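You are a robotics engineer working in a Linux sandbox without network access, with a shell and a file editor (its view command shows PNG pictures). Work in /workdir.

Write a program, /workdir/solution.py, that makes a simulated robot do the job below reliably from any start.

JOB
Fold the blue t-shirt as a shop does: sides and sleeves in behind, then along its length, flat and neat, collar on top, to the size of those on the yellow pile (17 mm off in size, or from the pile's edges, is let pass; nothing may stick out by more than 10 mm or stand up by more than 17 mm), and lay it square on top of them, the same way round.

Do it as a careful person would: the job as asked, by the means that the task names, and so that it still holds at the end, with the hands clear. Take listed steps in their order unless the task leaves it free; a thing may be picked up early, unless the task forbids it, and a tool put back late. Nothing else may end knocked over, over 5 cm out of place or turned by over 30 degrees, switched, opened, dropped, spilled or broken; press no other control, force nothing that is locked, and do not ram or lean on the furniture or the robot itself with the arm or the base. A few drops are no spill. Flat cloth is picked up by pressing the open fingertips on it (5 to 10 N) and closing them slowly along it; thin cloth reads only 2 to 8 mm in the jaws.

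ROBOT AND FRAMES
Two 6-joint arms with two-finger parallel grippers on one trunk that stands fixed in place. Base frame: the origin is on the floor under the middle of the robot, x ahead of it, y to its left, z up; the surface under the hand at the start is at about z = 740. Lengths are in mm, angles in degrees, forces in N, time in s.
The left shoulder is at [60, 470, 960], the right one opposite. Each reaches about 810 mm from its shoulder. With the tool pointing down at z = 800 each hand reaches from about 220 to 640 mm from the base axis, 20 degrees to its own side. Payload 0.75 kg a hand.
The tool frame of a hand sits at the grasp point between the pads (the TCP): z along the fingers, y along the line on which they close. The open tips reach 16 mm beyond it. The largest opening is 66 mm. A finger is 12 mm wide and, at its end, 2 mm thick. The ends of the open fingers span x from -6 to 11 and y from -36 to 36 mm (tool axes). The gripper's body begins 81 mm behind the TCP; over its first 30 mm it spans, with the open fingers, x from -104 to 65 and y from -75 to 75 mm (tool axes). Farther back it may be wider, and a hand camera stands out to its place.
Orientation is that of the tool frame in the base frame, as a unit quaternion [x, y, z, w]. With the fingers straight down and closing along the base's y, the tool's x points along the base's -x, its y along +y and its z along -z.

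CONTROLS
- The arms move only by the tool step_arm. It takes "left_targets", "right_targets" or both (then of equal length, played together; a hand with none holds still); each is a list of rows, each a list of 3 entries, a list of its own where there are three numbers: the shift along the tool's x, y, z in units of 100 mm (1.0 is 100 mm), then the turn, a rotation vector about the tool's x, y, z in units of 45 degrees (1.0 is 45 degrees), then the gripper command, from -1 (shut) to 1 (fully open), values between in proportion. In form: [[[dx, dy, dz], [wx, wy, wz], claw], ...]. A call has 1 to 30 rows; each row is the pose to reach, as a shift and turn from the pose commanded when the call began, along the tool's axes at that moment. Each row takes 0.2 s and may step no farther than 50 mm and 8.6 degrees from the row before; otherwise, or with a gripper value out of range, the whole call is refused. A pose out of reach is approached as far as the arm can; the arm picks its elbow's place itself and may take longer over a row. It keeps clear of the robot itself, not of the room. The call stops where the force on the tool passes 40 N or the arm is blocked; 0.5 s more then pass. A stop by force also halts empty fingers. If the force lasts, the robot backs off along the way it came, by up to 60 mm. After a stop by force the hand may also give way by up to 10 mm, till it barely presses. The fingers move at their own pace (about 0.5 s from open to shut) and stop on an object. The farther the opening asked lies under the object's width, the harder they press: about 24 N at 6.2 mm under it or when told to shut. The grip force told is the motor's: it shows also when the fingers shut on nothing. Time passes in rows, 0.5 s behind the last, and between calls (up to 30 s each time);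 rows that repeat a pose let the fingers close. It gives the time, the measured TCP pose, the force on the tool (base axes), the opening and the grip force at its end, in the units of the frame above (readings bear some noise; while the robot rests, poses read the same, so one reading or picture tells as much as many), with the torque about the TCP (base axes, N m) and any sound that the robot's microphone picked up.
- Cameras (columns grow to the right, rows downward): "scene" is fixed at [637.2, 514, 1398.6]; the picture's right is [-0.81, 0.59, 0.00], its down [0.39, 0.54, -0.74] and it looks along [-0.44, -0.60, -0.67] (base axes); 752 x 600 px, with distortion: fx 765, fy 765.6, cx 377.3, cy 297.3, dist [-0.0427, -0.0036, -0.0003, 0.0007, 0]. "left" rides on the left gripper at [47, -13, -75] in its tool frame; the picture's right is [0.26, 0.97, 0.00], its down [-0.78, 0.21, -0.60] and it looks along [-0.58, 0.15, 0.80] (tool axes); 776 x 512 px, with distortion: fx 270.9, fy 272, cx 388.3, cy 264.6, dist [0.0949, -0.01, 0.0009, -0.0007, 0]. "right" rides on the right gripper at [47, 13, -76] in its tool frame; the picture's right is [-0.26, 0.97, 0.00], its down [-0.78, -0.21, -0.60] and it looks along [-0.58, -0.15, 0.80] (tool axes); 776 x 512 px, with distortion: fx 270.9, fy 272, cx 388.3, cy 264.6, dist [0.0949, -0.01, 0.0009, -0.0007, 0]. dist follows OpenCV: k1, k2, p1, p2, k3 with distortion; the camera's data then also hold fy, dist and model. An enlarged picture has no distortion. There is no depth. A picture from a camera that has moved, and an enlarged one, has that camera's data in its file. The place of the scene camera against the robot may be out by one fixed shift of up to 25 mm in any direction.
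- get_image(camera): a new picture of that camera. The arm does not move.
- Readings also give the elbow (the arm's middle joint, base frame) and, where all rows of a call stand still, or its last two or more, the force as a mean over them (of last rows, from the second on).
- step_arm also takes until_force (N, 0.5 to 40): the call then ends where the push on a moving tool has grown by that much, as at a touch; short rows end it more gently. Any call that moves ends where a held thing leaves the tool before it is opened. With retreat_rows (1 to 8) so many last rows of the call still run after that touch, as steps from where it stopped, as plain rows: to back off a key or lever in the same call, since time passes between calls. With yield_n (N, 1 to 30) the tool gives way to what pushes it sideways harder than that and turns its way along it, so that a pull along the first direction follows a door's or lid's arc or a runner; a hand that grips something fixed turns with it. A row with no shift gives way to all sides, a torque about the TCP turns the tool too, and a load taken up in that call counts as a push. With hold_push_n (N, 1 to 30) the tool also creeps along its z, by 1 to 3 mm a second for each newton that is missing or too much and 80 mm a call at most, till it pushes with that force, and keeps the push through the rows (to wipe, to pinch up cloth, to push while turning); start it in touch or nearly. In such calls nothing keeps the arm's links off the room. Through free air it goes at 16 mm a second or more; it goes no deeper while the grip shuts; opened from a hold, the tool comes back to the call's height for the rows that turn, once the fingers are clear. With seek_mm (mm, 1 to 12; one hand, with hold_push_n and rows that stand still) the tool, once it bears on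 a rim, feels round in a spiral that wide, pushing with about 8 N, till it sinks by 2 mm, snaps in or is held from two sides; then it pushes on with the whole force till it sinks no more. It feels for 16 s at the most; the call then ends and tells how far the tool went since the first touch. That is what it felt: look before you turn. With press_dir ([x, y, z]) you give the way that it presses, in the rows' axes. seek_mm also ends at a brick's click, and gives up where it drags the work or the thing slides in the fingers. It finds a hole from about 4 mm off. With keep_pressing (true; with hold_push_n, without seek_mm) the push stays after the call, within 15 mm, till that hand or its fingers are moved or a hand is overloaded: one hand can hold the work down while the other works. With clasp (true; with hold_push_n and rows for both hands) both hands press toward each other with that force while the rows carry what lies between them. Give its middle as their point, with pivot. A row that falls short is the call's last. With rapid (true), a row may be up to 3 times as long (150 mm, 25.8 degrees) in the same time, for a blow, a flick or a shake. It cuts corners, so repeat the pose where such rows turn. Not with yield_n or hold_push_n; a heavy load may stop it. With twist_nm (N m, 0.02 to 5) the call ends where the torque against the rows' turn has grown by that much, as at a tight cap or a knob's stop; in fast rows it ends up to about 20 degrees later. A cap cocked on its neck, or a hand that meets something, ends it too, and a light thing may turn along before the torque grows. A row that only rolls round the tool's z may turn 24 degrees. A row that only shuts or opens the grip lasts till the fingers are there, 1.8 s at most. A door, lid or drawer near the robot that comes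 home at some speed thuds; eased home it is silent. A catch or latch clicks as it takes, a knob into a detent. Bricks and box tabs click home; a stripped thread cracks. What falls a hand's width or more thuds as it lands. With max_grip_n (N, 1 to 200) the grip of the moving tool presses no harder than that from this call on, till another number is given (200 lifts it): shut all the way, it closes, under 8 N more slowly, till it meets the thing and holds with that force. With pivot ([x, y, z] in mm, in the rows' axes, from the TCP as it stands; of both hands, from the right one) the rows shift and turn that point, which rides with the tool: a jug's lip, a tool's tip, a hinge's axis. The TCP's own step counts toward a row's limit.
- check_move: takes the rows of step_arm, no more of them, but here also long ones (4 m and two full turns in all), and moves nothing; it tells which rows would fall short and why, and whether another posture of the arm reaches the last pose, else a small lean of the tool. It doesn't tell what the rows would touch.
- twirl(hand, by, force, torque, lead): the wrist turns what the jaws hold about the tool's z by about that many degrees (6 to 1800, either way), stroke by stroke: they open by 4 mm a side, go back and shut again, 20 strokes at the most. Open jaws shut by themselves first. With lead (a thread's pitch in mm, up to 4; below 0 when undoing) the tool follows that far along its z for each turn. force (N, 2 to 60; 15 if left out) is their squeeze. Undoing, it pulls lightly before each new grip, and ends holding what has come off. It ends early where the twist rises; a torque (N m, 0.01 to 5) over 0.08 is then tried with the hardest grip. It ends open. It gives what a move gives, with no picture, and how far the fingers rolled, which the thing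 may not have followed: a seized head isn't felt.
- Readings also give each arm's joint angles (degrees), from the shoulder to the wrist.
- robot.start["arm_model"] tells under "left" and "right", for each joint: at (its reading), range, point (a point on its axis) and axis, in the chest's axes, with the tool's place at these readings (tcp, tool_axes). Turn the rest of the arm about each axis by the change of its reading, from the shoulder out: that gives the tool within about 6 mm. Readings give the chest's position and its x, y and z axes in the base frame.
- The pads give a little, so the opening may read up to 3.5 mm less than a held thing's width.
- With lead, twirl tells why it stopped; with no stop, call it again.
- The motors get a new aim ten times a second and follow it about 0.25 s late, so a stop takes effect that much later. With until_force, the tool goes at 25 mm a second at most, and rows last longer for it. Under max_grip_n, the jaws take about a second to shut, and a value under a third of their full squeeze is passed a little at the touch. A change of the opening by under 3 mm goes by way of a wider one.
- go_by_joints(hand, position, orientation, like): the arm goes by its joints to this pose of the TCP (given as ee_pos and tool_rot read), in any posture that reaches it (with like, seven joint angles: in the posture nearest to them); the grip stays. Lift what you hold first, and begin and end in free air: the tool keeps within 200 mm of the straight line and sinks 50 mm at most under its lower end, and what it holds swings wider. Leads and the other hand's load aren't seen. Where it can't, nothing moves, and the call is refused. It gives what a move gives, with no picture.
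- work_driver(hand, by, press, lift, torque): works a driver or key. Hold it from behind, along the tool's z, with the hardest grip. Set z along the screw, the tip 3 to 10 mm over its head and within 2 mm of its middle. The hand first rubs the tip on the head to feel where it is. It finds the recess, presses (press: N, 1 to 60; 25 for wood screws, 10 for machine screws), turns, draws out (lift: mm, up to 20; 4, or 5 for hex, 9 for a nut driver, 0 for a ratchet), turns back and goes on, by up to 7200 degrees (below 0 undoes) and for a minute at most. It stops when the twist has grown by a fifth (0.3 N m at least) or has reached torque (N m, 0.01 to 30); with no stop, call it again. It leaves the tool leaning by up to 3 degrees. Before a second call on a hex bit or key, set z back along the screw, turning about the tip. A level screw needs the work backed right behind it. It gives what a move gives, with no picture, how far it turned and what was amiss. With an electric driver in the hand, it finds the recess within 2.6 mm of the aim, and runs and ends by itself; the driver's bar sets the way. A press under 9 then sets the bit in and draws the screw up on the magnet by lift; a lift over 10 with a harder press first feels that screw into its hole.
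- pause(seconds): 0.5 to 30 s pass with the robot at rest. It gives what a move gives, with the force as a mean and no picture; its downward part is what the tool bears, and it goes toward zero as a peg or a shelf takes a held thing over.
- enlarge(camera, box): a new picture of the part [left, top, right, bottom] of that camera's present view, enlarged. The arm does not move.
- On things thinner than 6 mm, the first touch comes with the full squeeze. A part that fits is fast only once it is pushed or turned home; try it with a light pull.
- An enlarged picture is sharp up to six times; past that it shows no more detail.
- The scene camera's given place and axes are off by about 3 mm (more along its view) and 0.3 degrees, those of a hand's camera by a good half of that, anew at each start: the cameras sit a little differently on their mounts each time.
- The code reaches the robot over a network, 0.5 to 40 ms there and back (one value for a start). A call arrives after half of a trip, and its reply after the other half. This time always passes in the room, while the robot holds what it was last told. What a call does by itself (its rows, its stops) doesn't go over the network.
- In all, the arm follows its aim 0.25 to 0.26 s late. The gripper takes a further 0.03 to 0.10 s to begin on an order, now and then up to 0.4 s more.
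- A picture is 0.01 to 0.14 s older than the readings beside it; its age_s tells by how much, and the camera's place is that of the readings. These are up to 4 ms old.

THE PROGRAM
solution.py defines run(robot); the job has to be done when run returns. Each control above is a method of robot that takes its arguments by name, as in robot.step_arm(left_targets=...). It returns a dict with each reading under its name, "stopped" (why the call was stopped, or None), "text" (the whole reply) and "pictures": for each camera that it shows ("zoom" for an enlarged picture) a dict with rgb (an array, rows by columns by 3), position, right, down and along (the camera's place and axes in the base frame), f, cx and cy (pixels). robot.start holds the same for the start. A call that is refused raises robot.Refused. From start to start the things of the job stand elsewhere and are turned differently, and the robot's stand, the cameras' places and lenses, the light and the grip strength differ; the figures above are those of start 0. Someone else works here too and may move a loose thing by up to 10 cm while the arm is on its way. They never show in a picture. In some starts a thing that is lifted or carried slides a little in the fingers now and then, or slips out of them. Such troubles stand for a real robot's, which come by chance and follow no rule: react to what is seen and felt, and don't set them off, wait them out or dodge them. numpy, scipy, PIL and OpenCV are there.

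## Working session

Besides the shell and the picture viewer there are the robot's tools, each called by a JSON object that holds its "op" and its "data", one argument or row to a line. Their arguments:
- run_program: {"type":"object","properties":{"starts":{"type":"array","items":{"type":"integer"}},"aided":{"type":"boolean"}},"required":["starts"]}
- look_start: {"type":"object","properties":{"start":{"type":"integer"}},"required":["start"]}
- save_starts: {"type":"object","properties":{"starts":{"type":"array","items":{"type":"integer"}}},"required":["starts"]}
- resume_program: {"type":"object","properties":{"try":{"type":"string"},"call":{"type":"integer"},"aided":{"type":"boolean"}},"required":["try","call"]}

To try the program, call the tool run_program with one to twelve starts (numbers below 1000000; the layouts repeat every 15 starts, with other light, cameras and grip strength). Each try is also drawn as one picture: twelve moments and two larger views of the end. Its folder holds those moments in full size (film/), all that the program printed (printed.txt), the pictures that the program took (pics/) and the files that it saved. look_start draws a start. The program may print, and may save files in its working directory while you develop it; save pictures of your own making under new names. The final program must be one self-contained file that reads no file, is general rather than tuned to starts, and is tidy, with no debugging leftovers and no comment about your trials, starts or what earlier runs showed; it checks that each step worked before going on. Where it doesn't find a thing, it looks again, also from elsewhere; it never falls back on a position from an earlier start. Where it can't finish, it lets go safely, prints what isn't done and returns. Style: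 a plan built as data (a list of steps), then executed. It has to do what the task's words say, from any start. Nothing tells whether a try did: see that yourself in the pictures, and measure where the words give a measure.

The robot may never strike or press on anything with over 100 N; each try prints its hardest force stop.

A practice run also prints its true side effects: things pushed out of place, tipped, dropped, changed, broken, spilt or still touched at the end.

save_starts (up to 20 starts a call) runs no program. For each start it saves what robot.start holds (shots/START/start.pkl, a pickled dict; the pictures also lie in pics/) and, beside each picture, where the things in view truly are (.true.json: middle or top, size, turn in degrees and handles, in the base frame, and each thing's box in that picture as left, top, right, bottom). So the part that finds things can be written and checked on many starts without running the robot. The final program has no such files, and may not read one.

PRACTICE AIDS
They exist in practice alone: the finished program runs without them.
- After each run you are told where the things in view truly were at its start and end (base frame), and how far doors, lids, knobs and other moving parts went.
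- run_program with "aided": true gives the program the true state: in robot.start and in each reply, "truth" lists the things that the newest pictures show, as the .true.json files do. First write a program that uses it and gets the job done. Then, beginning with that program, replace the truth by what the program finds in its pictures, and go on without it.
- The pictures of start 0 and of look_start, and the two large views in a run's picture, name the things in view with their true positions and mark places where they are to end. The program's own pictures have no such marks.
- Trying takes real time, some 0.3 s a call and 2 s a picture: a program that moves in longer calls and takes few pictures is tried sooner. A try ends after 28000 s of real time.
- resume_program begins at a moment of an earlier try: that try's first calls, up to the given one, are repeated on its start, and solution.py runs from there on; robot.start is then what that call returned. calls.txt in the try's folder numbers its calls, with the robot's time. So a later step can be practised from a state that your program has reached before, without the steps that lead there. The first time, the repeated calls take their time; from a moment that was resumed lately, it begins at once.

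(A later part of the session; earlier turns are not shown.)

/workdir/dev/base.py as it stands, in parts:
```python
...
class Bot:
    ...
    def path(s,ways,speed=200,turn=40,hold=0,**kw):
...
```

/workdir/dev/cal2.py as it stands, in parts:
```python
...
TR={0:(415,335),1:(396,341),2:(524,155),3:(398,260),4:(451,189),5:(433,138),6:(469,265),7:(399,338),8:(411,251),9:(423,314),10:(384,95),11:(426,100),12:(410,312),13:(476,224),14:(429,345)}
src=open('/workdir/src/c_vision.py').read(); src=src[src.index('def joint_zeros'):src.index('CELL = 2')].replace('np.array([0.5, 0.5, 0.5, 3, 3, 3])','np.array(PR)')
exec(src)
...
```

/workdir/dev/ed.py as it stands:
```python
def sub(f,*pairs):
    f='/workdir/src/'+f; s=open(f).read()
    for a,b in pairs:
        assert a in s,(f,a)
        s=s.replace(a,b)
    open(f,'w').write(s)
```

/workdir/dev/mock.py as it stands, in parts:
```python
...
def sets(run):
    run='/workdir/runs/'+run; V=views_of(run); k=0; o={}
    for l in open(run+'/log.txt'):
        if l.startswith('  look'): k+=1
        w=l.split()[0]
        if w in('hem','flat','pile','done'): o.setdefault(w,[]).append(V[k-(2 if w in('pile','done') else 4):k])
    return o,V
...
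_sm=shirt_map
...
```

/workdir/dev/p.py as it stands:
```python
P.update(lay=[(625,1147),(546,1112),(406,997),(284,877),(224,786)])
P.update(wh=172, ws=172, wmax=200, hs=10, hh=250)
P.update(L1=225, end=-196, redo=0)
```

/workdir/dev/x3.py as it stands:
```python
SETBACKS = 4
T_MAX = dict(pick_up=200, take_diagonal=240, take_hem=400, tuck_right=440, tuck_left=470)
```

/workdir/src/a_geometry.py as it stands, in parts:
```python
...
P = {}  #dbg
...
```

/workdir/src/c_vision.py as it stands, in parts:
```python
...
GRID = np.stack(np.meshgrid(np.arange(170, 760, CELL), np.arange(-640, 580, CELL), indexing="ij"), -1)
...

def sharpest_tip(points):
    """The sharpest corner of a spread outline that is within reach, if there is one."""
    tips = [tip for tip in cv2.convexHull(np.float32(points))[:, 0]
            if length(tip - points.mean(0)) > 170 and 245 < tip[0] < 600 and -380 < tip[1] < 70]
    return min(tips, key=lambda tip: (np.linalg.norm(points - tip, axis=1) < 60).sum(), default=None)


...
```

```bash
cd /workdir && cat src/e_steps.py
```

```text
# ---------------------------------------------------------------- steps

class Job:
    """What the steps hand on to one another."""

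    def __init__(self, robot):
        self.arms = Arms(robot)
        self.pile = None
        self.pile_home = None
        self.shirt = None
        self.topped = False
        self.neat = False
        self.near_edge = self.left_edge = self.right_bound = None
        self.middle = 0.0
        self.line = 0.0
        self.ahead = 0
        self.front_up = False
        self.holder = None
        self.held_by_tip = False
        self.span = None


def calibrate(job):
    arms, views = job.arms, {hand: [] for hand in HANDS}
    for x, y, z, yaw, lean in ((330, 300, 1100, 0, 0), (420, 340, 1130, 65, 45), (400, 300, 1000, 20, 15),
                               (330, 260, 970, -65, 15), (330, 280, 1100, -95, 30)):
        arms.swing({hand: (mirrored(hand, x, y, z), tool(SIDE[hand] * yaw, lean)) for hand in HANDS}, jaws=OPEN)
        for hand in HANDS:
            views[hand].append(arms.look(hand))
    for hand in HANDS:
        arms.set_zero(hand, joint_zeros(views[hand]))
    job.pile = pile_outline(views["left"]) or pile_outline(overlook(arms, 100))
    if job.pile is None:
        raise Setback("the yellow pile is not in sight")
    job.right_bound = right_bound(views["left"] + views["right"], job.pile.points[:, 1].min() - 80)
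    job.near_edge, job.left_edge = table_edges(views["left"] + views["right"], job.pile)
    log('zero', arms.zero, 'bound', job.right_bound, job.near_edge, job.left_edge, job.pile.centre)  #dbg


def make_room(job):
    """Slide the pile to the left if it stands where the shirt is to be folded, and choose the line for that."""
    pile = find_pile(job)
    job.pile_home = job.pile_home or tuple(pile.centre)
    if pile.centre[0] > 490:
        move_pile(job, 0, 400, 30)
        pile = job.pile
    shift = min(180 - pile.points[:, 1].min(), job.left_edge - 58 - pile.centre[1])
    if shift > 20:
        move_pile(job, 1, pile.centre[1] + shift, 18)
    left = job.pile.points[:, 1].min()
    job.middle = np.clip(max((job.right_bound + left) / 2, left - 260), -120, 60)
    job.line = np.clip(min(left - 180, max(job.right_bound + 240, -5)), -22, 10)
    log('lane', job.middle, job.line)  #dbg


def lift(job, hand):
    """Raise one hand with its cloth towards the middle of the lane."""
    arms = job.arms
    above = at((arms.place(hand)[:2] + (440, job.middle / 2)) / 2, 1080)
    arms.trace([arms.shifted({hand: 70 * UP}), {hand: (above, leaned(hand, above, tool(bearing(hand, above)), 30))}])


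def put_down(job):
    hand, arms = job.holder, job.arms
    lift(job, hand)
    arms.trace([{hand: carrying(hand, at((430, job.middle), 860), tool(bearing(hand, (430, job.middle))))}])
    let_go(arms, [hand], OPEN)


def holds_to_try(job):
    """Hands and grips to pick the shirt up by: a corner if it lies spread out, else its middle."""
    def nearer_hand(spot):
        return "left" if spot[1] > -20 else "right"

    if job.topped:
        hand, spot, heights = "left", job.pile.centre, [TABLE + PILE_HEIGHT + 8]
    else:
        mask = shirt_map(overlook(job.arms, job.middle), TABLE + 12)
        tip = sharpest_tip(GRID[mask])
        if tip is not None:
            yield nearer_hand(tip), tip_grip(nearer_hand(tip), GRID[mask], tip, job.near_edge + 28), True
        depth = ndimage.distance_transform_edt(mask)
        inner = GRID[depth > 0.6 * depth.max()]
        spot = inner[np.linalg.norm(inner - (400, 0), axis=1).argmin()]
        hand, heights = nearer_hand(spot), [TABLE + 25, TABLE]
    for z in heights:
        yield hand, (at(spot, z), pinch_axes(hand, at(spot, z)), 50), False


def pick_up(job):
    arms = job.arms
    for hand, grip, by_tip in holds_to_try(job):
        arms.swing({OTHER[hand]: rest_pose(OTHER[hand])})
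        if pinch(arms, {hand: grip}, press=grip[0][2] != TABLE + 25):
            lift(job, hand)
            job.holder, job.held_by_tip, job.topped, job.neat = hand, by_tip, False, False
            return
        let_go(arms, [hand], OPEN)
    raise Setback("the fingers did not get the cloth")


def take_diagonal(job):
    """From tip to lowest tip, until the hands hold a hem corner and the opposite sleeve."""
    arms, misses = job.arms, 0
    for _ in range(8):
        hang(arms, job.holder)
        span = grab_lowest(arms, job.holder, *GRABS[misses % len(GRABS)])
        log('span', span)  #dbg
        misses = 0 if span else misses + 1
        if span is None:
            continue
        points = {hand: np.array([470, job.middle / 2 + SIDE[hand] * max(span - 50, 240) / 2, 1230]) for hand in HANDS}
        arms.swing({hand: (point, leaned(hand, point, tool(bearing(hand, point)), 40)) for hand, point in points.items()})
        check_hold(arms)
        if job.held_by_tip and span > 420:
            job.span = span
            return
        arms.shift({job.holder: 20 * UP}, 40, jaws=OPEN)
        job.holder, job.held_by_tip = OTHER[job.holder], True
    put_down(job)
    raise Setback("the shirt does not hang out to its full length")


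def lay_by_diagonal(job):
    """Draw the shirt out on the table, so that its loose sleeve lies far out."""
    arms, lane = job.arms, np.clip(job.pile.centre[1] - 375, -120, job.middle)

    def station(x, z):
        return abreast(x, lane, z, job.span - 20, (-50, 50) if x > 450 else (-70, 70), 15 if x > 450 else 0)

    arms.trace([station(520, 1140)], rest=3)
    arms.trace([station(515, 1080), station(400, 920), station(325, 850), station(268, 800)], 160)
    check_hold(arms)
    let_go(arms, HANDS)


def take_sleeves(job):
    """Pinch both sleeves: the loose one points to the side of the hem corner, the other lies near by on the other side."""
    arms = job.arms
    points = GRID[shirt_map(overlook(arms, job.middle))]
    far = points[points[:, 0] > points[:, 0].min() + 130]
    reach = {hand: np.max((far - far.mean(0)) @ heading(28 * SIDE[hand])) if len(far) else 0 for hand in HANDS}
    hem_side = max(HANDS, key=reach.get)
    tips = {hand: outermost(points, heading((28 if hand == hem_side else 125) * SIDE[hand])) for hand in HANDS}
    peek(arms, 'diag'); log('sleeves', hem_side, reach, tips)  #dbg
    if reach[hem_side] < max(85, reach[OTHER[hem_side]] + 15):
        raise Setback("the loose sleeve is not drawn out")
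    if not pinch(arms, {hand: tip_grip(hand, points, tip, job.near_edge + 28) for hand, tip in tips.items()}):
        let_go(arms, HANDS)
        return take_sleeves
    arms.shift({hand: 80 * UP for hand in HANDS})


def lay_by_sleeves(job):
    """Spread the hem out near the robot."""
    arms = job.arms

    def station(x, z, spacing=400):
        return abreast(x, job.middle, z, spacing, (-50, 50) if x > 440 else (-70, 70), 15 if x > 440 else 0)

    arms.trace([station(360, 1120), station(240, 1150)], rest=4)
    peek(arms, 'sleeves')  #dbg
    check_hold(arms)
    arms.trace([station(335, 1075), station(455, 985), station(555, 905, 380)], 160)
    check_hold(arms)
    let_go(arms, HANDS)
    job.ahead = 0


def take_hem(job):
    """Pinch both hem corners, and note which face lies up."""
    arms = job.arms
    views = overlook(arms, job.middle)
    mask = shirt_map(views)
    along = GRID[mask] @ heading(job.ahead)
    points = GRID[mask][along < along.min() + (70 if job.ahead else 110)]
    corners = {hand: outermost(points, heading(job.ahead + 140 * SIDE[hand])) for hand in HANDS}
    across = corners["left"] - corners["right"]
    ahead = angle_of(across) - 90
    peek(arms, 'spread'); log('hem', corners, length(across), ahead, 'print', print_area(views, mask))  #dbg
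    if not 265 < length(across) < 340 or abs(wrap(ahead - job.ahead)) > 30:
        raise Setback("the hem does not lie spread out")
    job.front_up = job.ahead != 0 or print_area(views, mask) > 150
    inside = {hand: 16 * heading(ahead) - 13 * heading(ahead + 90 * SIDE[hand]) for hand in HANDS}
    refine = closer_tip({hand: ahead + 135 * SIDE[hand] for hand in HANDS}, inside, job.near_edge + 20)
    spots = {hand: at(np.maximum(corners[hand] + inside[hand], (job.near_edge + 20, -np.inf)), TABLE) for hand in HANDS}
    if not pinch(arms, {hand: (spots[hand], pinch_axes(hand, spots[hand], ahead, 0.3), 30) for hand in HANDS}, refine):
        let_go(arms, HANDS)
        return take_hem
    log('widths', [arms.reading[h + '_width'] for h in HANDS])  #dbg
    job.span = length(fingertips(arms, "left") - fingertips(arms, "right"))
    arms.shift({hand: 70 * UP for hand in HANDS})


def turn_over(job):
    """If the back lay up, lay the shirt down sideways with its front up, so that the hands can change corners."""
    if job.front_up:
        return None
    arms, far = job.arms, max(job.right_bound + 60, -160)

    def station(x, y, z, turn=90):
        return abreast(x, y, z, job.span + 5, (-85, 85 - turn / 4), turn=turn)

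    arms.trace([station(380, job.middle, 1020, 10), station(430, far / 2, 1235, 50), station(420, far, 1225)], rest=4)
    check_hold(arms)
    arms.trace([station(420, far + 10, 1150), station(415, far + 50, 1000), station(412, -50, 885),
                station(410, 10, 815), station(408, 50, 788)], 150)
    check_hold(arms)
    let_go(arms, HANDS)
    job.ahead = -90
    return take_hem


def lay_flat(job):
    """Let the collar touch down far away and draw the shirt flat towards the robot, front up."""
    arms, yaws = job.arms, (85 if job.ahead else -85, 85)
    on = np.clip(job.near_edge - 222, 0, 35)

    def station(x, z, turn=0):
        return abreast(x + on, job.line, z, job.span + P['hs'], yaws, turn=turn)

    arms.trace([station(380, 1020, job.ahead / 2), station(480, 1240), station(630, 1230)], rest=4)
    peek(arms, 'hang')  #dbg
    arms.trace([station(x, z) for x, z in P['lay']], 140)
    check_hold(arms)
    let_go(arms, HANDS)
    job.ahead = 0


def survey(job):
    """Look at the shirt as it lies with its hem towards the robot; gives the area of its print."""
    views = overlook(job.arms, job.line)
    mask = shirt_map(views)
    job.shirt = Outline(mask, 0)
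    shirt = job.shirt; peek(job.arms, 'flat'); S = [a for a in range(30, 390, 50) if a + 25 < shirt.size[0]]; log('flat', shirt.near, shirt.size, 'collar', shirt.collar(shirt.middle(40, 80)), print_area(views, mask), 'left', [round(shirt.edge('left', a, a + 20)) for a in S], 'right', [round(shirt.edge('right', a, a + 20)) for a in S])  #dbg
    return print_area(views, mask)


def check_flat(job):
    printed, shirt = survey(job), job.shirt
    if printed < 300 or shirt.size[0] < 412 or not 285 < shirt.width(40, 80) < 345:
        return take_hem


def turn_under(arms, grips, outward, drag):
    """Lift the cloth by a line so that the flap outside it hangs, and lay it down again with the flap beneath.

    grips: {hand: (spot on the line, tool axes, how far to lift it, how far to carry it inward)}.
    """
    pinch_both(arms, {hand: (spot, axes, 34) for hand, (spot, axes, _, _) in grips.items()})
    taut = {hand: 3 * heading(angle_of(grips[hand][0] - grips[OTHER[hand]][0])) for hand in HANDS}

    def station(inward, up, shift=np.zeros(3)):
        return {hand: carrying(hand, spot + shift + at(taut[hand] - inward * way * heading(outward), up * height), axes, 582)
                for hand, (spot, axes, height, way) in grips.items()}

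    arms.trace([station(0.1, 0.4), station(0.5, 0.83), station(1, 1)], 120, rest=2)
    peek(arms, 'up')  #dbg
    arms.trace([station(0.9, 0.8), station(0.48, 0.55), station(0.18, 0.34)], 100)
    arms.trace([arms.trued(station(0, 0, at(drag, 14)))], 70)
    let_go(arms, HANDS)


def tuck_side(job, hand, hem, shoulder):
    """Turn one side under along the line between two places across the shirt, at its hem and at its shoulder."""
    shirt, near = job.shirt, OTHER[hand]
    far_spot = at(shirt.point(shirt.ends(shoulder)[1] - 16, shoulder), TABLE)
    near_spot = at(shirt.point(max(shirt.ends(hem)[0] + 24, job.near_edge + 12 - shirt.near), hem), TABLE)
    ahead = angle_of(far_spot - near_spot)
    forward_reach, side_reach = np.abs(far_spot - SHOULDER[hand])[:2]
    room = np.sqrt(max(768 ** 2 - forward_reach ** 2, side_reach ** 2)) - side_reach
    flap = np.clip(abs(shirt.edge(hand, 30, 90) - hem), 60, 80)
    grips = {hand: (far_spot, pinch_axes(hand, far_spot, ahead + 90, 0.4), 150, min(138, room)),
             near: (near_spot, near_axes(near, near_spot, ahead), flap + 42, flap + 55)}
    log('tuck', far_spot, near_spot, flap)  #dbg
    turn_under(job.arms, grips, 90 * SIDE[hand], (np.clip(job.near_edge + 22 - near_spot[0], 0, 15), 4 * SIDE[hand]))
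    job.arms.swing({hand: rest_pose(hand)})
    job.arms.swing({near: rest_pose(near)})


def tuck_right(job):
    shirt = job.shirt
    middle = shirt.edge("left", 40, 80) - max(shirt.width(40, 80), 305) / 2
    tuck_side(job, "right", middle - P['wh'] / 2 - 2, shirt.collar(middle) - P['ws'] / 2 + 8)


def check_right(job):
    survey(job)
    shirt = job.shirt
    log('bulge', shirt.bulge("right"))  #dbg
    if shirt.size[0] < 410 or shirt.width(40, 80) < 195:
        raise Setback("the shirt has got out of shape")
    if shirt.width(40, 80) > 275 or shirt.bulge("right") > 22:
        return tuck_right


def tuck_left(job):
    shirt = job.shirt
    tuck_side(job, "left", shirt.edge("right", 30, 130) + P['wh'] + 2, shirt.edge("right", 340, 380) + P['ws'] - 4)


def check_strip(job):
    survey(job)
    strip = job.shirt
    log('bulge', strip.bulge("left"), strip.bulge("right"))  #dbg
    if strip.size[0] < 410 or strip.width(40, 80) < 135:
        raise Setback("the shirt has got out of shape")
    if max(strip.width(30, 90), strip.width(330, 390)) > P['wmax'] or strip.bulge("left") > 22:
        return tuck_left


def find_pile(job):
    """Measure the pile; where the shirt hides a part of it, its last known place holds."""
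    pile = pile_outline(view_pile(job.arms, job.pile.centre), job.topped)
    log('pile', pile and (pile.centre, pile.ahead, pile.size)); peek(job.arms, 'pile')  #dbg
    if pile and (job.topped or np.abs(pile.size - PACKET).max() < 22):
        job.pile = pile
    return job.pile


def move_pile(job, axis, goal, slack):
    """Slide the pile along x (0) or y (1) to a goal."""
    for _ in range(3):
        shift = (goal - job.pile.centre[axis]) * np.eye(2)[axis]
        if length(shift) < slack:
            return
        push_pile(job.arms, job.pile.centre, shift)
        job.pile.centre = job.pile.centre + shift
        find_pile(job)


def draw_pile_near(job):
    """Slide the pile up to the strip, so near to the robot that the right hand reaches past its far edge."""
    strip = job.shirt
    job.arms.swing({"right": rest_pose("right")})
    pile = find_pile(job)
    beside = strip.points[strip.points[:, 0] < 520, 1].max() + PACKET[1] / 2 + 14
    beside = beside if pile.centre[1] > beside + 15 else pile.centre[1]
    near = np.clip(farthest("right", beside - 55, 778) - PACKET[0] / 2 - 32, 352, 400)
    if pile.centre[0] > near + 8:
        move_pile(job, 0, near - 8, 16)
    move_pile(job, 1, beside, 15)


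def lay_on_pile(job):
    """Raise the strip where the fold is to be, take it behind the pile and draw it over the far edge."""
    arms, pile, strip = job.arms, job.pile, job.shirt
    strip.straighten((40, 80), (300, 360))
    along = strip.size[0] - P['L1']
    seen = GRID[shirt_map(view_pile(arms, strip.point(along, strip.middle(40, 360))), TABLE + 10)] @ strip.axes.T
    across = seen[np.abs(seen[:, 0] - strip.near - along) < 40, 1]
    if len(across) < 1000:
        raise Setback("the shirt has been moved")
    line, half = across.mean(), strip.width(along - 20, along + 20) / 2 - 30
    log('line', line, strip.middle(along - 40, along + 40))  #dbg
    pinch_both(arms, {hand: (at(strip.point(along, line + SIDE[hand] * half), TABLE),
                             sideways(hand, strip.ahead, 80, lean), 64) for hand, lean in (("left", 24), ("right", 32))})
    log('half', half, strip.ahead)  #dbg

    def station(middle, ahead, height):
        middle = np.minimum(middle, (farthest("right", middle[1] - half, 788), np.inf))
        spots = {hand: at(middle + SIDE[hand] * (half + 2) * heading(ahead + 90), TABLE + height) for hand in HANDS}
        yaws = {hand: max(70, SIDE[hand] * (ahead - bearing(hand, spots[hand]))) for hand in HANDS}
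        return {hand: carrying(hand, spots[hand], sideways(hand, ahead, yaws[hand], 32), 590) for hand in HANDS}

    def over(beyond, height):
        return arms.trued(station(far_edge + beyond * pile.axes[0], pile.ahead, height))

    start, far_edge = strip.point(along, line), pile.centre + PACKET[0] / 2 * pile.axes[0]
    on = max(110, far_edge[0] + 62 - start[0])
    arms.trace([station(start + part * on * strip.axes[0], strip.ahead, height)
                for part, height in ((0.2, 65), (0.6, 140), (0.95, 205), (1, P['hh']))], 100)
    peek(arms, 'hung')  #dbg
    check_hold(arms)
    halfway = np.array([far_edge[0] + 55, (start[1] + far_edge[1]) / 2])
    arms.trace([arms.trued(station(halfway, pile.ahead, P['hh'])), over(34, P['hh'])], 100, rest=4)
    peek(arms, 'behind')  #dbg
    check_hold(arms)
    arms.trace([over(18, 200), over(-20, 172), over(-60, 155), over(-120, 122), over(-160, 95)], 100)
    arms.trace([over(-185, 72), over(P['end'], 62)], 70)
    peek(arms, 'laid'); log('widths', [arms.reading[h + '_width'] for h in HANDS])  #dbg
    let_go(arms, HANDS, 50)
    job.topped = True
    arms.swing({hand: rest_pose(hand) for hand in HANDS})
    arms.swing({'right': (np.array([pile.centre[0] + 10, pile.centre[1] - 255, 865]), tool(75, 60))}); arms.look('right'); arms.swing({'right': rest_pose('right')})  #dbg


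def check_packet(job):
    """Compare the folded shirt's edges with the pile's."""
    pile = job.pile
    packet = Outline(shirt_map(view_pile(job.arms, pile.centre), TABLE + PILE_HEIGHT + 12), pile.ahead)
    local = packet.local - pile.axes @ pile.centre
    beyond = np.r_[np.percentile(local, 99.9, axis=0), -np.percentile(local, 0.1, axis=0)] - np.tile(PACKET / 2, 2)
    log('done', packet.centre - pile.centre, packet.size, 'far,left,near,right', beyond, 'widths', [round(packet.width(a, a + 10)) for a in range(15, int(packet.size[0]) - 15, 40)]); peek(job.arms, 'done')  #dbg
    job.neat = beyond.max() <= 10 and beyond.min() >= -17 and np.abs(packet.size - PACKET).max() <= 17
    if not job.neat and job.arms.reading["time"] < P['redo']:
        raise Setback("the folded shirt does not match the pile")


def put_pile_back(job):
    for axis, slack in ((1, 16), (0, 24)):
        move_pile(job, axis, job.pile_home[axis], slack)
    if length(job.pile.centre - job.pile_home) > 40:
        raise Setback("the pile does not slide back to its place")
```

```bash
cd /workdir && cat dev/mock.py; cat dev/bs.py; cat dev/ov.py; nproc; ls runs | tail
```

```text
"dry run of solution.py: ideal arms, canned pictures"
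import sys,os,glob,re,json,pickle; sys.path.insert(0,'/workdir/dev')
from util import load
os.makedirs('/tmp/mock',exist_ok=True); os.chdir('/tmp/mock')
exec(open('/workdir/solution.py').read())
src=open('/workdir/dev/lib.py').read(); exec(src[src.index('def views_of'):src.index('def top(')])
def sets(run):
    run='/workdir/runs/'+run; V=views_of(run); k=0; o={}
    for l in open(run+'/log.txt'):
        if l.startswith('  look'): k+=1
        w=l.split()[0]
        if w in('hem','flat','pile','done'): o.setdefault(w,[]).append(V[k-(2 if w in('pile','done') else 4):k])
    return o,V
A,_=sets('104_start42'); B,_=sets('103_start42'); C,V0=sets('101_start42')
class R:
    class Refused(Exception): pass
    def __init__(s):
        s.start=pickle.load(open('/workdir/shots/0/start.pkl','rb')); s.r={k:v for k,v in s.start.items() if k!='pictures'}; s._n=0; s.r['stopped']=None; s.r['text']=''
        s.pose={h:(np.array(s.r[h+'_ee_pos']),Rotation.from_quat(s.r[h+'_tool_rot']).as_matrix()) for h in HANDS}
    def put(s,h,p,a):
        s.pose[h]=p,a; q=inverse(h,p,a); s.r=dict(s.r); s.r[h+'_ee_pos']=p; s.r[h+'_tool_rot']=Rotation.from_matrix(a).as_quat(); s.r[h+'_joint angles']=np.insert(q*MIRROR[h],2,0); s.r[h+'_ft_force']=[0,0,10]
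        if length(forward(h,q)[0]-p)>3: print('  UNREACHABLE',h,p)
    def go_by_joints(s,hand,position,orientation,like): s._n+=1; s.put(hand,np.array(position),Rotation.from_quat(orientation).as_matrix()); return s.r
    def step_arm(s,**k):
        s._n+=1
        for name,rows in k.items():
            h=name[:-8]; p0,a0=s.pose[h]; last=p0,a0
            for d,w,c in rows:
                p,a=p0+a0@np.array(d)*100,a0@Rotation.from_rotvec(np.array(w)*45,degrees=True).as_matrix()
                if length(p-last[0])>50 or turn_between(a,last[1])>8.6: print('  ROW TOO LONG',h,length(p-last[0]),turn_between(a,last[1]))
                last=p,a; s.put(h,p,a)
            s.r[h+'_width']=max(5,(c+1)*33)
        s.r['time']+=.5+.2*len(rows); return s.r
    def get_image(s,camera): return {}
cal=list(V0[:10]); ov=[A['flat'][0],A['flat'][0],A['flat'][0],A['flat'][0],A['flat'][0],B['flat'][1],B['flat'][2]]; 
_ov=overlook; _vp=view_pile
Arms.look=lambda self,h: next((cal.pop(i) for i,v in enumerate(cal) if v.hand==h),A['hem'][0][0])
_pa=print_area; _k=[0]
def print_area(v,m):
    _k[0]+=1; return 0 if _k[0]<=2 else _pa(v,m)
_sm=shirt_map
def shirt_map(v,z=746):
    f=sys._getframe(1)
    if f.f_code.co_name=='take_hem' and f.f_locals['job'].ahead: return (abs(GRID[...,0]-408)<150)&(abs(GRID[...,1]+80)<130)
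    if f.f_code.co_name=='take_sleeves': return (abs(GRID[...,1]+80)<250-(GRID[...,0]-250)*.75)&(GRID[...,0]>250)&(GRID[...,0]<560)
    return _sm(v,z)
def overlook(arms,lane): _ov(arms,lane); return ov.pop(0) if len(ov)>1 else ov[0]
def view_pile(arms,near):
    _vp(arms,near); f=sys._getframe(1).f_code.co_name
    return B['done'][0] if f=='check_packet' else min(B['pile'][:3],key=lambda vs:length(pile_outline(vs).centre-near))
def grab_lowest(a,h,s,d): a.swing({OTHER[h]:level_pose(OTHER[h],at((420,0),900))},jaws=SHUT); return 500
T_MAX={}
_po=pile_outline
def pile_outline(v,t=False):
    o=_po(v,t); f=sys._getframe(1)
    if f.f_code.co_name=='find_pile': o.centre=f.f_locals['job'].pile.centre
    return o
if 'P' in globals(): P['wmax']=260
r=R(); run(r); print(r.r['time'],r._n)
if os.path.exists('log.txt'): os.system("grep -v '^  \\|^peek' log.txt | cut -c1-200")
"batch summary: python3 dev/bs.py [prefix]"
import sys,os,re,glob
p=sys.argv[1] if len(sys.argv)>1 else sorted(os.listdir('/workdir/runs'))[-1][:3]
S=dict(lay_by_diagonal='layD',turn_over='turn',calibrate='cal',make_room='room',pick_up='pick',take_diagonal='diag',take_sleeves='slv',lay_by_sleeves='layS',take_hem='hem',lay_by_hem='layH',check_face='face',fold_left_sleeve='fL',fold_right_sleeve='fR',fold_sides='sides',fold_length='len',draw_pile_near='draw',lay_on_pile='lay',put_pile_back='back',recover='REC')
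for r in sorted(glob.glob(f'/workdir/runs/{p}_*'),key=lambda r:int(r.split('start')[1])):
    o=[]
    for l in open(r+'/log.txt'):
        w=l.split()
        if l.startswith('====='): o.append(S.get(w[1],w[1])+(f"@{float(w[5]):.0f}" if w[1] in('check_face','end','put_pile_back','recover') and len(w)>5 else ''))
        elif l.startswith('span'): o.append(w[1].split('.')[0])
        elif l.startswith('SETBACK'): o.append('<'+' '.join(w[1:])[:60]+'>')
    pr=open(r+'/printed.txt').read()
    print(r.split('start')[1],' '.join(o),('CRASH '+pr[-300:]) if 'Traceback' in pr else '')
"python3 dev/ov.py PREFIX [kinds] : top views of each overlook (hem, flat) in a batch"
import sys; sys.path.insert(0,'/workdir/dev')
from lib import *
kinds=sys.argv[2].split(',') if len(sys.argv)>2 else ['hem','flat']
ims,N=[],[]
for run in sorted(glob.glob('/workdir/runs/'+sys.argv[1]+'*')):
    V=views_of(run); k=0
    for l in open(run+'/log.txt'):
        if l.startswith('  look'): k+=1
        if l.split()[0] in kinds:
            n=2 if l.split()[0] in('done','pile') else 1 if l.startswith('far') else 4
            ims.append(mosaic(V[k-n:k],792 if l.startswith('done') else 748,s=1.1 if l.startswith('done') else 2,size=(260,315),x1=int(GRID[shirt_map(V[k-n:k],792)][:,0].mean()+143) if l.startswith('done') else 700)); N.append(run.split('start')[1]+' '+l.split()[0]+' '+str(V[k-1].n))
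sheet([np.uint8(255*(i/255.)**.75) for i in ims[:16]],4,names=N)
2
105_start48
105_start50
105_start56
105_start58
106_start60
106_start62
106_start63
106_start65
106_start71
106_start73
```

```bash
cd /workdir && python3 - <<'E'
s=open('dev/mock.py').read()
s=s.replace("return (abs(GRID[...,1]+80)<250-(GRID[...,0]-250)*.75)&(GRID[...,0]>250)&(GRID[...,0]<560)","return (abs(GRID[...,1]+80-(GRID[...,0]-250)*.3)<250-(GRID[...,0]-250)*.75)&(GRID[...,0]>250)&(GRID[...,0]<560)")
s=s.replace("    return _sm(v,z)","    if f.f_code.co_name=='lay_on_pile': return _sm(ov[0],746)\n    return _sm(v,z)")
s=s.replace("if 'P' in globals(): P['wmax']=260","if 'P' in globals(): P['wmax']=260\nOutline.bulge=lambda s,h:0")
open('dev/mock.py','w').write(s)
E
python3 - <<'E'
import sys; sys.path.insert(0,'/workdir/dev')
from ed import sub
sub('c_vision.py',('def sharpest_tip(points):','def sharpest_tip(points, right):'),("245 < tip[0] < 600 and -380 < tip[1] < 70]","245 < tip[0] < 600 and max(right + 40, -380) < tip[1] < 70]"))
sub('e_steps.py',("sharpest_tip(GRID[mask])","sharpest_tip(GRID[mask], job.right_bound)"))
E
python3 build.py dev/p.py dev/x3.py; python3 dev/mock.py 2>&1 | tail -70
```

```text
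===== check_strip call 89 t 185.8
flat 173.0 [434. 210.] collar -61.9 588.0 left [56, 67, 80, 90, 96, 104, 114, 120] right [-86, -72, -65, -58, -51, -43, -38, -30]
bulge 0 0
SETBACK the shirt has got out of shape
===== make_room call 95 t 194.6
pile (array([405.7, 308.4]), 7.2, array([221.4, 180. ]))
lane -3.0 10.0
===== pick_up call 97 t 197.0
pinch miss {'right': array([0., 0., 4.])}
===== take_diagonal call 106 t 212.7
span 500
===== lay_by_diagonal call 109 t 222.0
===== take_sleeves call 113 t 230.6
sleeves left {'left': (120.8), 'right': (90.2)} {'left': array([558.5,  29.1]), 'right': array([ 251.3, -325.5])}
pinch miss {'left': array([-0., -0.,  4.]), 'right': array([-0., -0.,  4.])}
===== lay_by_sleeves call 121 t 243.8
===== take_hem call 125 t 254.6
hem {'left': array([175.6,  53.9]), 'right': array([194.7, -79.3])} 134.5 8.1 print 588.0
SETBACK the hem does not lie spread out
===== make_room call 131 t 263.8
pile (array([405.7, 308.4]), 7.2, array([221.4, 180. ]))
lane -3.0 10.0
===== pick_up call 133 t 266.2
pinch miss {'right': array([0., 0., 4.])}
===== take_diagonal call 142 t 281.9
span 500
===== lay_by_diagonal call 145 t 291.2
===== take_sleeves call 149 t 299.8
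sleeves left {'left': (120.8), 'right': (90.2)} {'left': array([558.5,  29.1]), 'right': array([ 251.3, -325.5])}
pinch miss {'left': array([-0., -0.,  4.]), 'right': array([-0., -0.,  4.])}
===== lay_by_sleeves call 157 t 313.0
===== take_hem call 161 t 323.8
hem {'left': array([175.6,  53.9]), 'right': array([194.7, -79.3])} 134.5 8.1 print 588.0
SETBACK the hem does not lie spread out
===== make_room call 167 t 333.0
pile (array([405.7, 308.4]), 7.2, array([221.4, 180. ]))
lane -3.0 10.0
===== pick_up call 169 t 335.4
pinch miss {'right': array([0., 0., 4.])}
===== take_diagonal call 178 t 351.1
span 500
===== lay_by_diagonal call 181 t 360.4
===== take_sleeves call 185 t 369.0
sleeves left {'left': (120.8), 'right': (90.2)} {'left': array([558.5,  29.1]), 'right': array([ 251.3, -325.5])}
pinch miss {'left': array([-0., -0.,  4.]), 'right': array([-0., -0.,  4.])}
===== lay_by_sleeves call 193 t 382.2
===== take_hem call 197 t 393.0
hem {'left': array([175.6,  53.9]), 'right': array([194.7, -79.3])} 134.5 8.1 print 588.0
SETBACK the hem does not lie spread out
===== make_room call 203 t 402.2
pile (array([405.7, 308.4]), 7.2, array([221.4, 180. ]))
lane -3.0 10.0
===== pick_up call 205 t 404.6
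pinch miss {'right': array([0., 0., 4.])}
===== take_diagonal call 214 t 420.3
span 500
===== lay_by_diagonal call 217 t 429.6
===== take_sleeves call 221 t 438.2
sleeves left {'left': (120.8), 'right': (90.2)} {'left': array([558.5,  29.1]), 'right': array([ 251.3, -325.5])}
pinch miss {'left': array([-0., -0.,  4.]), 'right': array([-0., -0.,  4.])}
===== lay_by_sleeves call 229 t 451.4
===== take_hem call 233 t 462.2
hem {'left': array([175.6,  53.9]), 'right': array([194.7, -79.3])} 134.5 8.1 print 588.0
SETBACK the hem does not lie spread out
Could not check the width: the shirt has got out of shape.
Could not hold it by both hem corners: the hem does not lie spread out.
Could not hold it by both hem corners: the hem does not lie spread out.
Could not hold it by both hem corners: the hem does not lie spread out.
Could not hold it by both hem corners: the hem does not lie spread out.
465.89999999999924 235
```

```bash
cd /workdir && python3 - <<'E'
s=open('dev/mock.py').read()
s=s.replace("B,_=sets('103_start42')","B,_=sets('106_start63')").replace("A,_=sets('104_start42')","A,_=sets('106_start63')").replace("C,V0=sets('101_start42')","C,V0=sets('106_start63')").replace("B['flat'][2]]","B['flat'][-1]]")
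open('dev/mock.py','w').write(s)
E
python3 dev/mock.py 2>&1 | head -70
```

```text
===== calibrate call 0 t 0.0
zero {'left': array([-0.2,  0. ,  0. ,  1.5,  0.6, -2. ]), 'right': array([ 0.2,  0.1,  0.1, -2.7, -1.3,  0.8])} bound -288.0 206.0 426.0 [394.  260.8]
===== make_room call 7 t 12.9
pile (array([394. , 260.8]), -12.3, array([220.6, 182.3]))
pushed left [ 0.   0.5 -0.9] 66.0 [394.  188.8 753. ] [394.  188.8]
pile (array([394. , 284.8]), 0.0, array([220., 182.]))
lane -45.0 -5
===== pick_up call 17 t 35.5
pinch miss {'right': array([0., 0., 4.])}
===== take_diagonal call 26 t 51.4
span 500
===== lay_by_diagonal call 29 t 60.6
===== take_sleeves call 33 t 69.3
sleeves left {'left': (120.8), 'right': (90.2)} {'left': array([558.5,  29.1]), 'right': array([ 251.3, -325.5])}
pinch miss {'left': array([-0., -0.,  4.]), 'right': array([0., 0., 4.])}
===== lay_by_sleeves call 41 t 82.3
===== take_hem call 45 t 93.1
hem {'left': array([205.1, 147.3]), 'right': array([ 204.2, -168.2])} 315.4 -0.1 print 0
pinch miss {'left': array([-0.,  0.,  4.]), 'right': array([0., 0., 4.])}
widths [5, 5]
===== turn_over call 53 t 105.7
===== take_hem call 57 t 118.7
hem {'left': array([555.4,  48.5]), 'right': array([260.6,  48.5])} 294.8 -90.0 print 0.0
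closer left [-5.9 33.9]
pinch miss {'left': array([ 0., -0.,  4.]), 'right': array([0., 0., 4.])}
widths [5, 5]
===== turn_over call 65 t 134.3
===== lay_flat call 65 t 134.3
===== check_flat call 69 t 147.9
flat 199.0 [436. 408.] collar -7.9 1120.0 left [148, 152, 152, 152, 152, 191, 196, 125] right [-172, -170, -170, -168, -170, -184, -207, -165]
===== tuck_right call 71 t 153.3
tuck [606. -86. 740.] [228. -99. 740.] 73.0
pinch miss {'right': array([-0.,  0.,  4.]), 'left': array([ 0., -0.,  4.])}
widths [5, 5]
===== check_right call 83 t 176.8
flat 203.0 [440. 316.] collar -43.9 1024.0 left [125, 132, 134, 134, 136, 188, 188, 120] right [-119, -106, -104, -102, -100, -100, -96, -94]
bulge 0
===== tuck_left call 85 t 180.0
tuck [598.  74. 740.] [230.  68. 740.] 60.0
pinch miss {'left': array([ 0., -0.,  4.]), 'right': array([0., 0., 4.])}
widths [5, 5]
===== check_strip call 97 t 203.8
flat 199.0 [444. 202.] collar -41.9 1060.0 left [74, 80, 81, 80, 80, 78, 82, 80] right [-116, -102, -104, -102, -100, -96, -92, -88]
bulge 0 0
===== draw_pile_near call 99 t 207.0
pile (array([394. , 284.8]), 0.0, array([220., 182.]))
pushed left [ 0.  -0.5 -0.9] 66.0 [394. 285. 753.] [394. 285.]
pile (array([394., 189.]), -12.3, array([220.6, 182.3]))
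===== lay_on_pile call 110 t 231.5
line -22.3 -22.0
pinch miss {'left': array([-0., -0.,  4.]), 'right': array([-0., -0.,  4.])}
widths [5, 5]
half 61.0 1.5
widths [5, 5]
===== check_packet call 126 t 270.3
done [4.5 1.2] [244.1 216.2] far,left,near,right [ 7.  14.3  1.2 10.5] widths [84, 185, 193, 200, 205, 96]
===== put_pile_back call 128 t 273.5
pushed left [ 0.   0.2 -1. ] 66.0 [394.  164.8 753. ] [394.  164.8]
pile (array([394. , 260.8]), -12.2, array([209.1, 178.4]))
===== end call 136 t 292.1
Not done: the folded shirt lies on the pile, but does not match its edges.
292.1999999999999 136
```

{"op": "run_program", "data": {
  "starts": [75,77,81,85,86,88],
  "aided": true
}}

```text
start 75: the program ran to its end; ended at 412 s after 280 calls; force stops 0; side effects: none; picture: runs/107_start75/film.png
truly, at the start (base frame, mm): blue t-shirt middle [482.0, 110.0, 768.0], its own corners (two of the hem, then the upper outer ends) [[515.0, 40.0, 742.0], [440.0, 100.0, 741.0], [560.0, 149.0, 741.0], [531.0, 112.0, 776.0]], the middle of its top edge [524.0, 123.0, 769.0], 22% lying open; folded yellow t-shirt middle [415.0, 335.0, 771.0], turned -86.0 degrees; folded yellow t-shirt middle [428.0, 342.0, 750.0], turned -89.0 degrees
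truly, at the end (base frame, mm): blue t-shirt middle [407.0, 329.0, 794.0], its own corners (two of the hem, then the upper outer ends) [[509.0, 405.0, 788.0], [499.0, 262.0, 791.0], [455.0, 340.0, 787.0], [464.0, 334.0, 796.0]], the middle of its top edge [517.0, 318.0, 783.0], 29% lying open; folded yellow t-shirt middle [414.0, 328.0, 771.0], turned -91.0 degrees; folded yellow t-shirt middle [412.0, 331.0, 750.0], turned -90.0 degrees; brown carton left bottom flap middle [305.0, -405.0, 749.0], turned to 0.0 degrees (shut 90.0, open 0.0); brown carton left wall middle [395.0, -405.0, 749.0], turned to 2.0 degrees (shut 90.0, open 0.0); brown carton front bottom flap middle [301.0, -440.0, 742.0], turned to 0.0 degrees (shut 90.0, open 0.0); brown carton middle [395.0, -440.0, 742.0], turned -90.0 degrees; brown carton left top flap middle [485.0, -405.0, 749.0], turned to 0.0 degrees (shut 90.0, open 0.0); brown carton front top flap middle [489.0, -440.0, 742.0], turned to 0.0 degrees (shut 90.0, open 0.0); red tape gun middle [589.0, -256.0, 769.0], turned 10.0 degrees
truly, parts that move: brown carton left bottom flap turns from 90 (shut) to 0 (open) degrees: 0 at the start, 0 to 0 on the way, 0 at the end; brown carton left wall turns from 90 (shut) to 0 (open) degrees: 2 at the start, 2 to 2 on the way, 2 at the end; brown carton front bottom flap turns from 90 (shut) to 0 (open) degrees: 0 at the start, 0 to 0 on the way, 0 at the end; brown carton left top flap turns from 90 (shut) to 0 (open) degrees: 0 at the start, 0 to 0 on the way, 0 at the end; brown carton front top flap turns from 90 (shut) to 0 (open) degrees: 0 at the start, 0 to 0 on the way, 0 at the end; brown carton back wall turns from 90 (shut) to 0 (open) degrees: 178 at the start, 178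 to 178 on the way, 178 at the end; brown carton back top flap turns from 90 (shut) to 0 (open) degrees: 0 at the start, 0 to 0 on the way, 0 at the end; brown carton back bottom flap turns from 90 (shut) to 0 (open) degrees: 0 at the start, 0 to 0 on the way, 0 at the end
Could not hold it by both sleeves: the loose sleeve is not drawn out.
Not done: the folded shirt lies on the pile, but does not match its edges.

start 77: the program ran to its end; ended at 251 s after 158 calls; force stops 0; side effects: tee pile was pushed out of place; boat tee is still touched; picture: runs/107_start77/film.png
truly, at the start (base frame, mm): blue t-shirt middle [495.0, -80.0, 768.0], its own corners (two of the hem, then the upper outer ends) [[566.0, -112.0, 742.0], [470.0, -114.0, 741.0], [529.0, 0.0, 741.0], [531.0, -46.0, 776.0]], the middle of its top edge [519.0, -42.0, 769.0], 22% lying open; folded yellow t-shirt middle [524.0, 155.0, 771.0], turned -79.0 degrees; folded yellow t-shirt middle [534.0, 167.0, 750.0], turned -82.0 degrees; red tape gun middle [589.0, -456.0, 769.0], turned 10.0 degrees
truly, at the end (base frame, mm): blue t-shirt middle [383.0, -140.0, 861.0], its own corners (two of the hem, then the upper outer ends) [[344.0, -245.0, 1099.0], [422.0, -25.0, 1036.0], [380.0, -21.0, 743.0], [305.0, -286.0, 747.0]], the middle of its top edge [395.0, -102.0, 742.0], 20% lying open; folded yellow t-shirt middle [401.0, 275.0, 771.0], turned -86.0 degrees; folded yellow t-shirt middle [434.0, 274.0, 750.0], turned -88.0 degrees
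truly, parts that move: door lever turns from 0 (shut) to 40 (open) degrees: -0 at the start, -0 to -0 on the way, -0 at the end; brown carton left wall turns from 90 (shut) to 0 (open) degrees: 2 at the start, 2 to 2 on the way, 2 at the end; brown carton left top flap turns from 90 (shut) to 0 (open) degrees: 0 at the start, 0 to 0 on the way, 0 at the end; brown carton left bottom flap turns from 90 (shut) to 0 (open) degrees: 0 at the start, 0 to 0 on the way, 0 at the end; brown carton front top flap turns from 90 (shut) to 0 (open) degrees: 0 at the start, 0 to 0 on the way, 0 at the end; brown carton front bottom flap turns from 90 (shut) to 0 (open) degrees: 0 at the start, 0 to 0 on the way, 0 at the end; light switch rocker turns from -7 (shut) to 7 (open) degrees: 7 at the start, 7 to 7 on the way, 7 at the end
Could not turn its front up: the cloth slipped out of the fingers.
Could not hold it by a hem corner and the opposite sleeve: the tip hangs too low to be taken.
Could not hold it by a hem corner and the opposite sleeve: the tip hangs too low to be taken.
Could not hold it by a hem corner and the opposite sleeve: the tip hangs too low to be taken.

start 81: the program ran to its end; ended at 455 s after 293 calls; force stops 0; side effects: none; picture: runs/107_start81/film.png
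truly, at the start (base frame, mm): blue t-shirt middle [418.0, 57.0, 768.0], its own corners (two of the hem, then the upper outer ends) [[465.0, -5.0, 742.0], [380.0, 39.0, 741.0], [486.0, 111.0, 741.0], [466.0, 70.0, 776.0]], the middle of its top edge [457.0, 79.0, 769.0], 22% lying open; folded yellow t-shirt middle [469.0, 265.0, 771.0], turned -102.0 degrees; folded yellow t-shirt middle [478.0, 264.0, 750.0], turned -105.0 degrees; red tape gun middle [589.0, -356.0, 769.0], turned 10.0 degrees; brown carton left wall middle [395.0, -505.0, 749.0], turned to 2.0 degrees (shut 90.0, open 0.0); brown carton left bottom flap middle [305.0, -505.0, 749.0], turned to 0.0 degrees (shut 90.0, open 0.0); brown carton left top flap middle [485.0, -505.0, 749.0], turned to 0.0 degrees (shut 90.0, open 0.0); brown carton middle [395.0, -540.0, 742.0], turned -90.0 degrees
truly, at the end (base frame, mm): blue t-shirt middle [466.0, 295.0, 792.0], its own corners (two of the hem, then the upper outer ends) [[556.0, 381.0, 768.0], [566.0, 204.0, 784.0], [514.0, 244.0, 792.0], [525.0, 315.0, 793.0]], the middle of its top edge [580.0, 289.0, 783.0], 31% lying open; folded yellow t-shirt middle [463.0, 267.0, 771.0], turned -88.0 degrees; folded yellow t-shirt middle [466.0, 270.0, 750.0], turned -89.0 degrees; brown carton left bottom flap middle [305.0, -505.0, 749.0], turned to 0.0 degrees (shut 90.0, open 0.0); brown carton left wall middle [395.0, -505.0, 749.0], turned to 2.0 degrees (shut 90.0, open 0.0); brown carton front bottom flap middle [301.0, -540.0, 742.0], turned to 0.0 degrees (shut 90.0, open 0.0); brown carton left top flap middle [485.0, -505.0, 749.0], turned to 0.0 degrees (shut 90.0, open 0.0); brown carton middle [395.0, -540.0, 742.0], turned -90.0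 degrees; red tape gun middle [589.0, -356.0, 769.0], turned 10.0 degrees
truly, parts that move: brown carton left wall turns from 90 (shut) to 0 (open) degrees: 2 at the start, 2 to 2 on the way, 2 at the end; brown carton left bottom flap turns from 90 (shut) to 0 (open) degrees: 0 at the start, 0 to 0 on the way, 0 at the end; brown carton left top flap turns from 90 (shut) to 0 (open) degrees: 0 at the start, 0 to 0 on the way, 0 at the end; brown carton front bottom flap turns from 90 (shut) to 0 (open) degrees: 0 at the start, 0 to 0 on the way, 0 at the end; brown carton front top flap turns from 90 (shut) to 0 (open) degrees: 0 at the start, 0 to 0 on the way, 0 at the end; light switch rocker turns from -7 (shut) to 7 (open) degrees: 7 at the start, 7 to 7 on the way, 7 at the end; brown carton back bottom flap turns from 90 (shut) to 0 (open) degrees: 0 at the start, 0 to 0 on the way, 0 at the end; brown carton back wall turns from 90 (shut) to 0 (open) degrees: 178 at the start, 178 to 178 on the way, 178 at the end
Not done: the folded shirt lies on the pile, but does not match its edges.

start 85: the program ran to its end; ended at 245 s after 180 calls; force stops 0; side effects: tee pile was pushed out of place; picture: runs/107_start85/film.png
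truly, at the start (base frame, mm): blue t-shirt middle [436.0, -150.0, 768.0], its own corners (two of the hem, then the upper outer ends) [[478.0, -216.0, 742.0], [396.0, -165.0, 741.0], [508.0, -102.0, 741.0], [485.0, -142.0, 776.0]], the middle of its top edge [476.0, -131.0, 769.0], 22% lying open; folded yellow t-shirt middle [384.0, 95.0, 771.0], turned -91.0 degrees; red tape gun middle [539.0, -506.0, 769.0], turned 10.0 degrees; folded yellow t-shirt middle [394.0, 97.0, 750.0], turned -94.0 degrees; brown carton left top flap middle [435.0, -655.0, 749.0], turned to 0.0 degrees (shut 90.0, open 0.0); brown carton left wall middle [345.0, -655.0, 749.0], turned to 2.0 degrees (shut 90.0, open 0.0); brown carton left bottom flap middle [255.0, -655.0, 749.0], turned to 0.0 degrees (shut 90.0, open 0.0); brown carton front top flap middle [439.0, -690.0, 742.0], turned to 0.0 degrees (shut 90.0, open 0.0); brown carton middle [345.0, -690.0, 742.0], turned -90.0 degrees; brown carton front bottom flap middle [251.0, -690.0, 742.0], turned to 0.0 degrees (shut 90.0, open 0.0)
truly, at the end (base frame, mm): blue t-shirt middle [279.0, -101.0, 752.0], its own corners (two of the hem, then the upper outer ends) [[432.0, -99.0, 742.0], [263.0, 124.0, 747.0], [250.0, 108.0, 768.0], [284.0, -362.0, 755.0]], the middle of its top edge [338.0, -130.0, 747.0], 38% lying open; folded yellow t-shirt middle [389.0, 213.0, 771.0], turned -88.0 degrees; folded yellow t-shirt middle [400.0, 218.0, 750.0], turned -89.0 degrees; red tape gun middle [539.0, -506.0, 769.0], turned 10.0 degrees
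truly, parts that move: brown carton left top flap turns from 90 (shut) to 0 (open) degrees: 0 at the start, 0 to 0 on the way, 0 at the end; brown carton left wall turns from 90 (shut) to 0 (open) degrees: 2 at the start, 2 to 2 on the way, 2 at the end; brown carton left bottom flap turns from 90 (shut) to 0 (open) degrees: 0 at the start, 0 to 0 on the way, 0 at the end; brown carton front top flap turns from 90 (shut) to 0 (open) degrees: 0 at the start, 0 to 0 on the way, 0 at the end; brown carton front bottom flap turns from 90 (shut) to 0 (open) degrees: 0 at the start, 0 to 0 on the way, 0 at the end; door lever turns from 0 (shut) to 40 (open) degrees: -0 at the start, -0 to -0 on the way, -0 at the end; light switch rocker turns from -7 (shut) to 7 (open) degrees: 7 at the start, 7 to 7 on the way, 7 at the end
Could not hold it by both sleeves: the loose sleeve is not drawn out.
Could not hold it by both sleeves: the loose sleeve is not drawn out.
Could not hold it by both sleeves: the loose sleeve is not drawn out.

start 86: the program ran to its end; ended at 254 s after 170 calls; force stops 0; side effects: tee pile was pushed out of place; picture: runs/107_start86/film.png
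truly, at the start (base frame, mm): blue t-shirt middle [532.0, -141.0, 768.0], its own corners (two of the hem, then the upper outer ends) [[594.0, -188.0, 742.0], [500.0, -169.0, 741.0], [583.0, -70.0, 741.0], [575.0, -116.0, 776.0]], the middle of its top edge [563.0, -109.0, 769.0], 22% lying open; folded yellow t-shirt middle [426.0, 100.0, 771.0], turned -81.0 degrees; folded yellow t-shirt middle [438.0, 111.0, 750.0], turned -84.0 degrees
truly, at the end (base frame, mm): blue t-shirt middle [415.0, -84.0, 758.0], its own corners (two of the hem, then the upper outer ends) [[308.0, -154.0, 742.0], [399.0, -112.0, 839.0], [393.0, -227.0, 755.0], [523.0, 99.0, 741.0]], the middle of its top edge [534.0, -134.0, 742.0], 44% lying open; folded yellow t-shirt middle [446.0, 206.0, 771.0], turned -89.0 degrees; folded yellow t-shirt middle [455.0, 205.0, 750.0], turned -90.0 degrees
truly, parts that move: brown carton left bottom flap turns from 90 (shut) to 0 (open) degrees: 0 at the start, 0 to 0 on the way, 0 at the end; brown carton left wall turns from 90 (shut) to 0 (open) degrees: 2 at the start, 2 to 2 on the way, 2 at the end; light switch rocker turns from -7 (shut) to 7 (open) degrees: 7 at the start, 7 to 7 on the way, 7 at the end; brown carton left top flap turns from 90 (shut) to 0 (open) degrees: 0 at the start, 0 to 0 on the way, 0 at the end; brown carton front top flap turns from 90 (shut) to 0 (open) degrees: 0 at the start, 0 to 0 on the way, 0 at the end; brown carton front bottom flap turns from 90 (shut) to 0 (open) degrees: 0 at the start, 0 to 0 on the way, 0 at the end
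Could not lay it flat: the cloth slipped out of the fingers.

start 88: the program ran to its end; ended at 470 s after 315 calls; force stops 0; side effects: none; picture: runs/107_start88/film.png
truly, at the start (base frame, mm): blue t-shirt middle [424.0, -88.0, 768.0], its own corners (two of the hem, then the upper outer ends) [[466.0, -154.0, 742.0], [384.0, -103.0, 741.0], [496.0, -40.0, 741.0], [473.0, -80.0, 776.0]], the middle of its top edge [464.0, -70.0, 769.0], 22% lying open; folded yellow t-shirt middle [476.0, 224.0, 771.0], turned -97.0 degrees; folded yellow t-shirt middle [486.0, 221.0, 750.0], turned -99.0 degrees; light switch rocker middle [734.0, 170.0, 1193.0], turned to 7.0 degrees (shut -7.0, open 7.0)
truly, at the end (base frame, mm): blue t-shirt middle [462.0, 191.0, 796.0], its own corners (two of the hem, then the upper outer ends) [[533.0, 242.0, 792.0], [549.0, 125.0, 786.0], [512.0, 205.0, 788.0], [525.0, 235.0, 797.0]], the middle of its top edge [583.0, 208.0, 782.0], 30% lying open; folded yellow t-shirt middle [467.0, 203.0, 771.0], turned -88.0 degrees; folded yellow t-shirt middle [463.0, 208.0, 750.0], turned -88.0 degrees; light switch rocker middle [734.0, 170.0, 1193.0], turned to 7.0 degrees (shut -7.0, open 7.0); red tape gun middle [539.0, -406.0, 769.0], turned 10.0 degrees; brown carton left wall middle [345.0, -555.0, 749.0], turned to 2.0 degrees (shut 90.0, open 0.0); brown carton left bottom flap middle [255.0, -555.0, 749.0], turned to 0.0 degrees (shut 90.0, open 0.0); brown carton left top flap middle [435.0, -555.0, 749.0], turned to 0.0 degrees (shut 90.0, open 0.0)
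truly, parts that move: light switch rocker turns from -7 (shut) to 7 (open) degrees: 7 at the start, 7 to 7 on the way, 7 at the end; brown carton left wall turns from 90 (shut) to 0 (open) degrees: 2 at the start, 2 to 2 on the way, 2 at the end; brown carton left bottom flap turns from 90 (shut) to 0 (open) degrees: 0 at the start, 0 to 0 on the way, 0 at the end; brown carton left top flap turns from 90 (shut) to 0 (open) degrees: 0 at the start, 0 to 0 on the way, 0 at the end; door lever turns from 0 (shut) to 40 (open) degrees: -0 at the start, -0 to -0 on the way, -0 at the end; brown carton front top flap turns from 90 (shut) to 0 (open) degrees: 0 at the start, 0 to 0 on the way, 0 at the end; brown carton front bottom flap turns from 90 (shut) to 0 (open) degrees: 0 at the start, 0 to 0 on the way, 0 at the end; brown carton back bottom flap turns from 90 (shut) to 0 (open) degrees: 0 at the start, 0 to 0 on the way, 0 at the end
Could not fold the right side and sleeve in behind: the fingers did not get the cloth.
Not done: the folded shirt lies on the pile, but does not match its edges.
```

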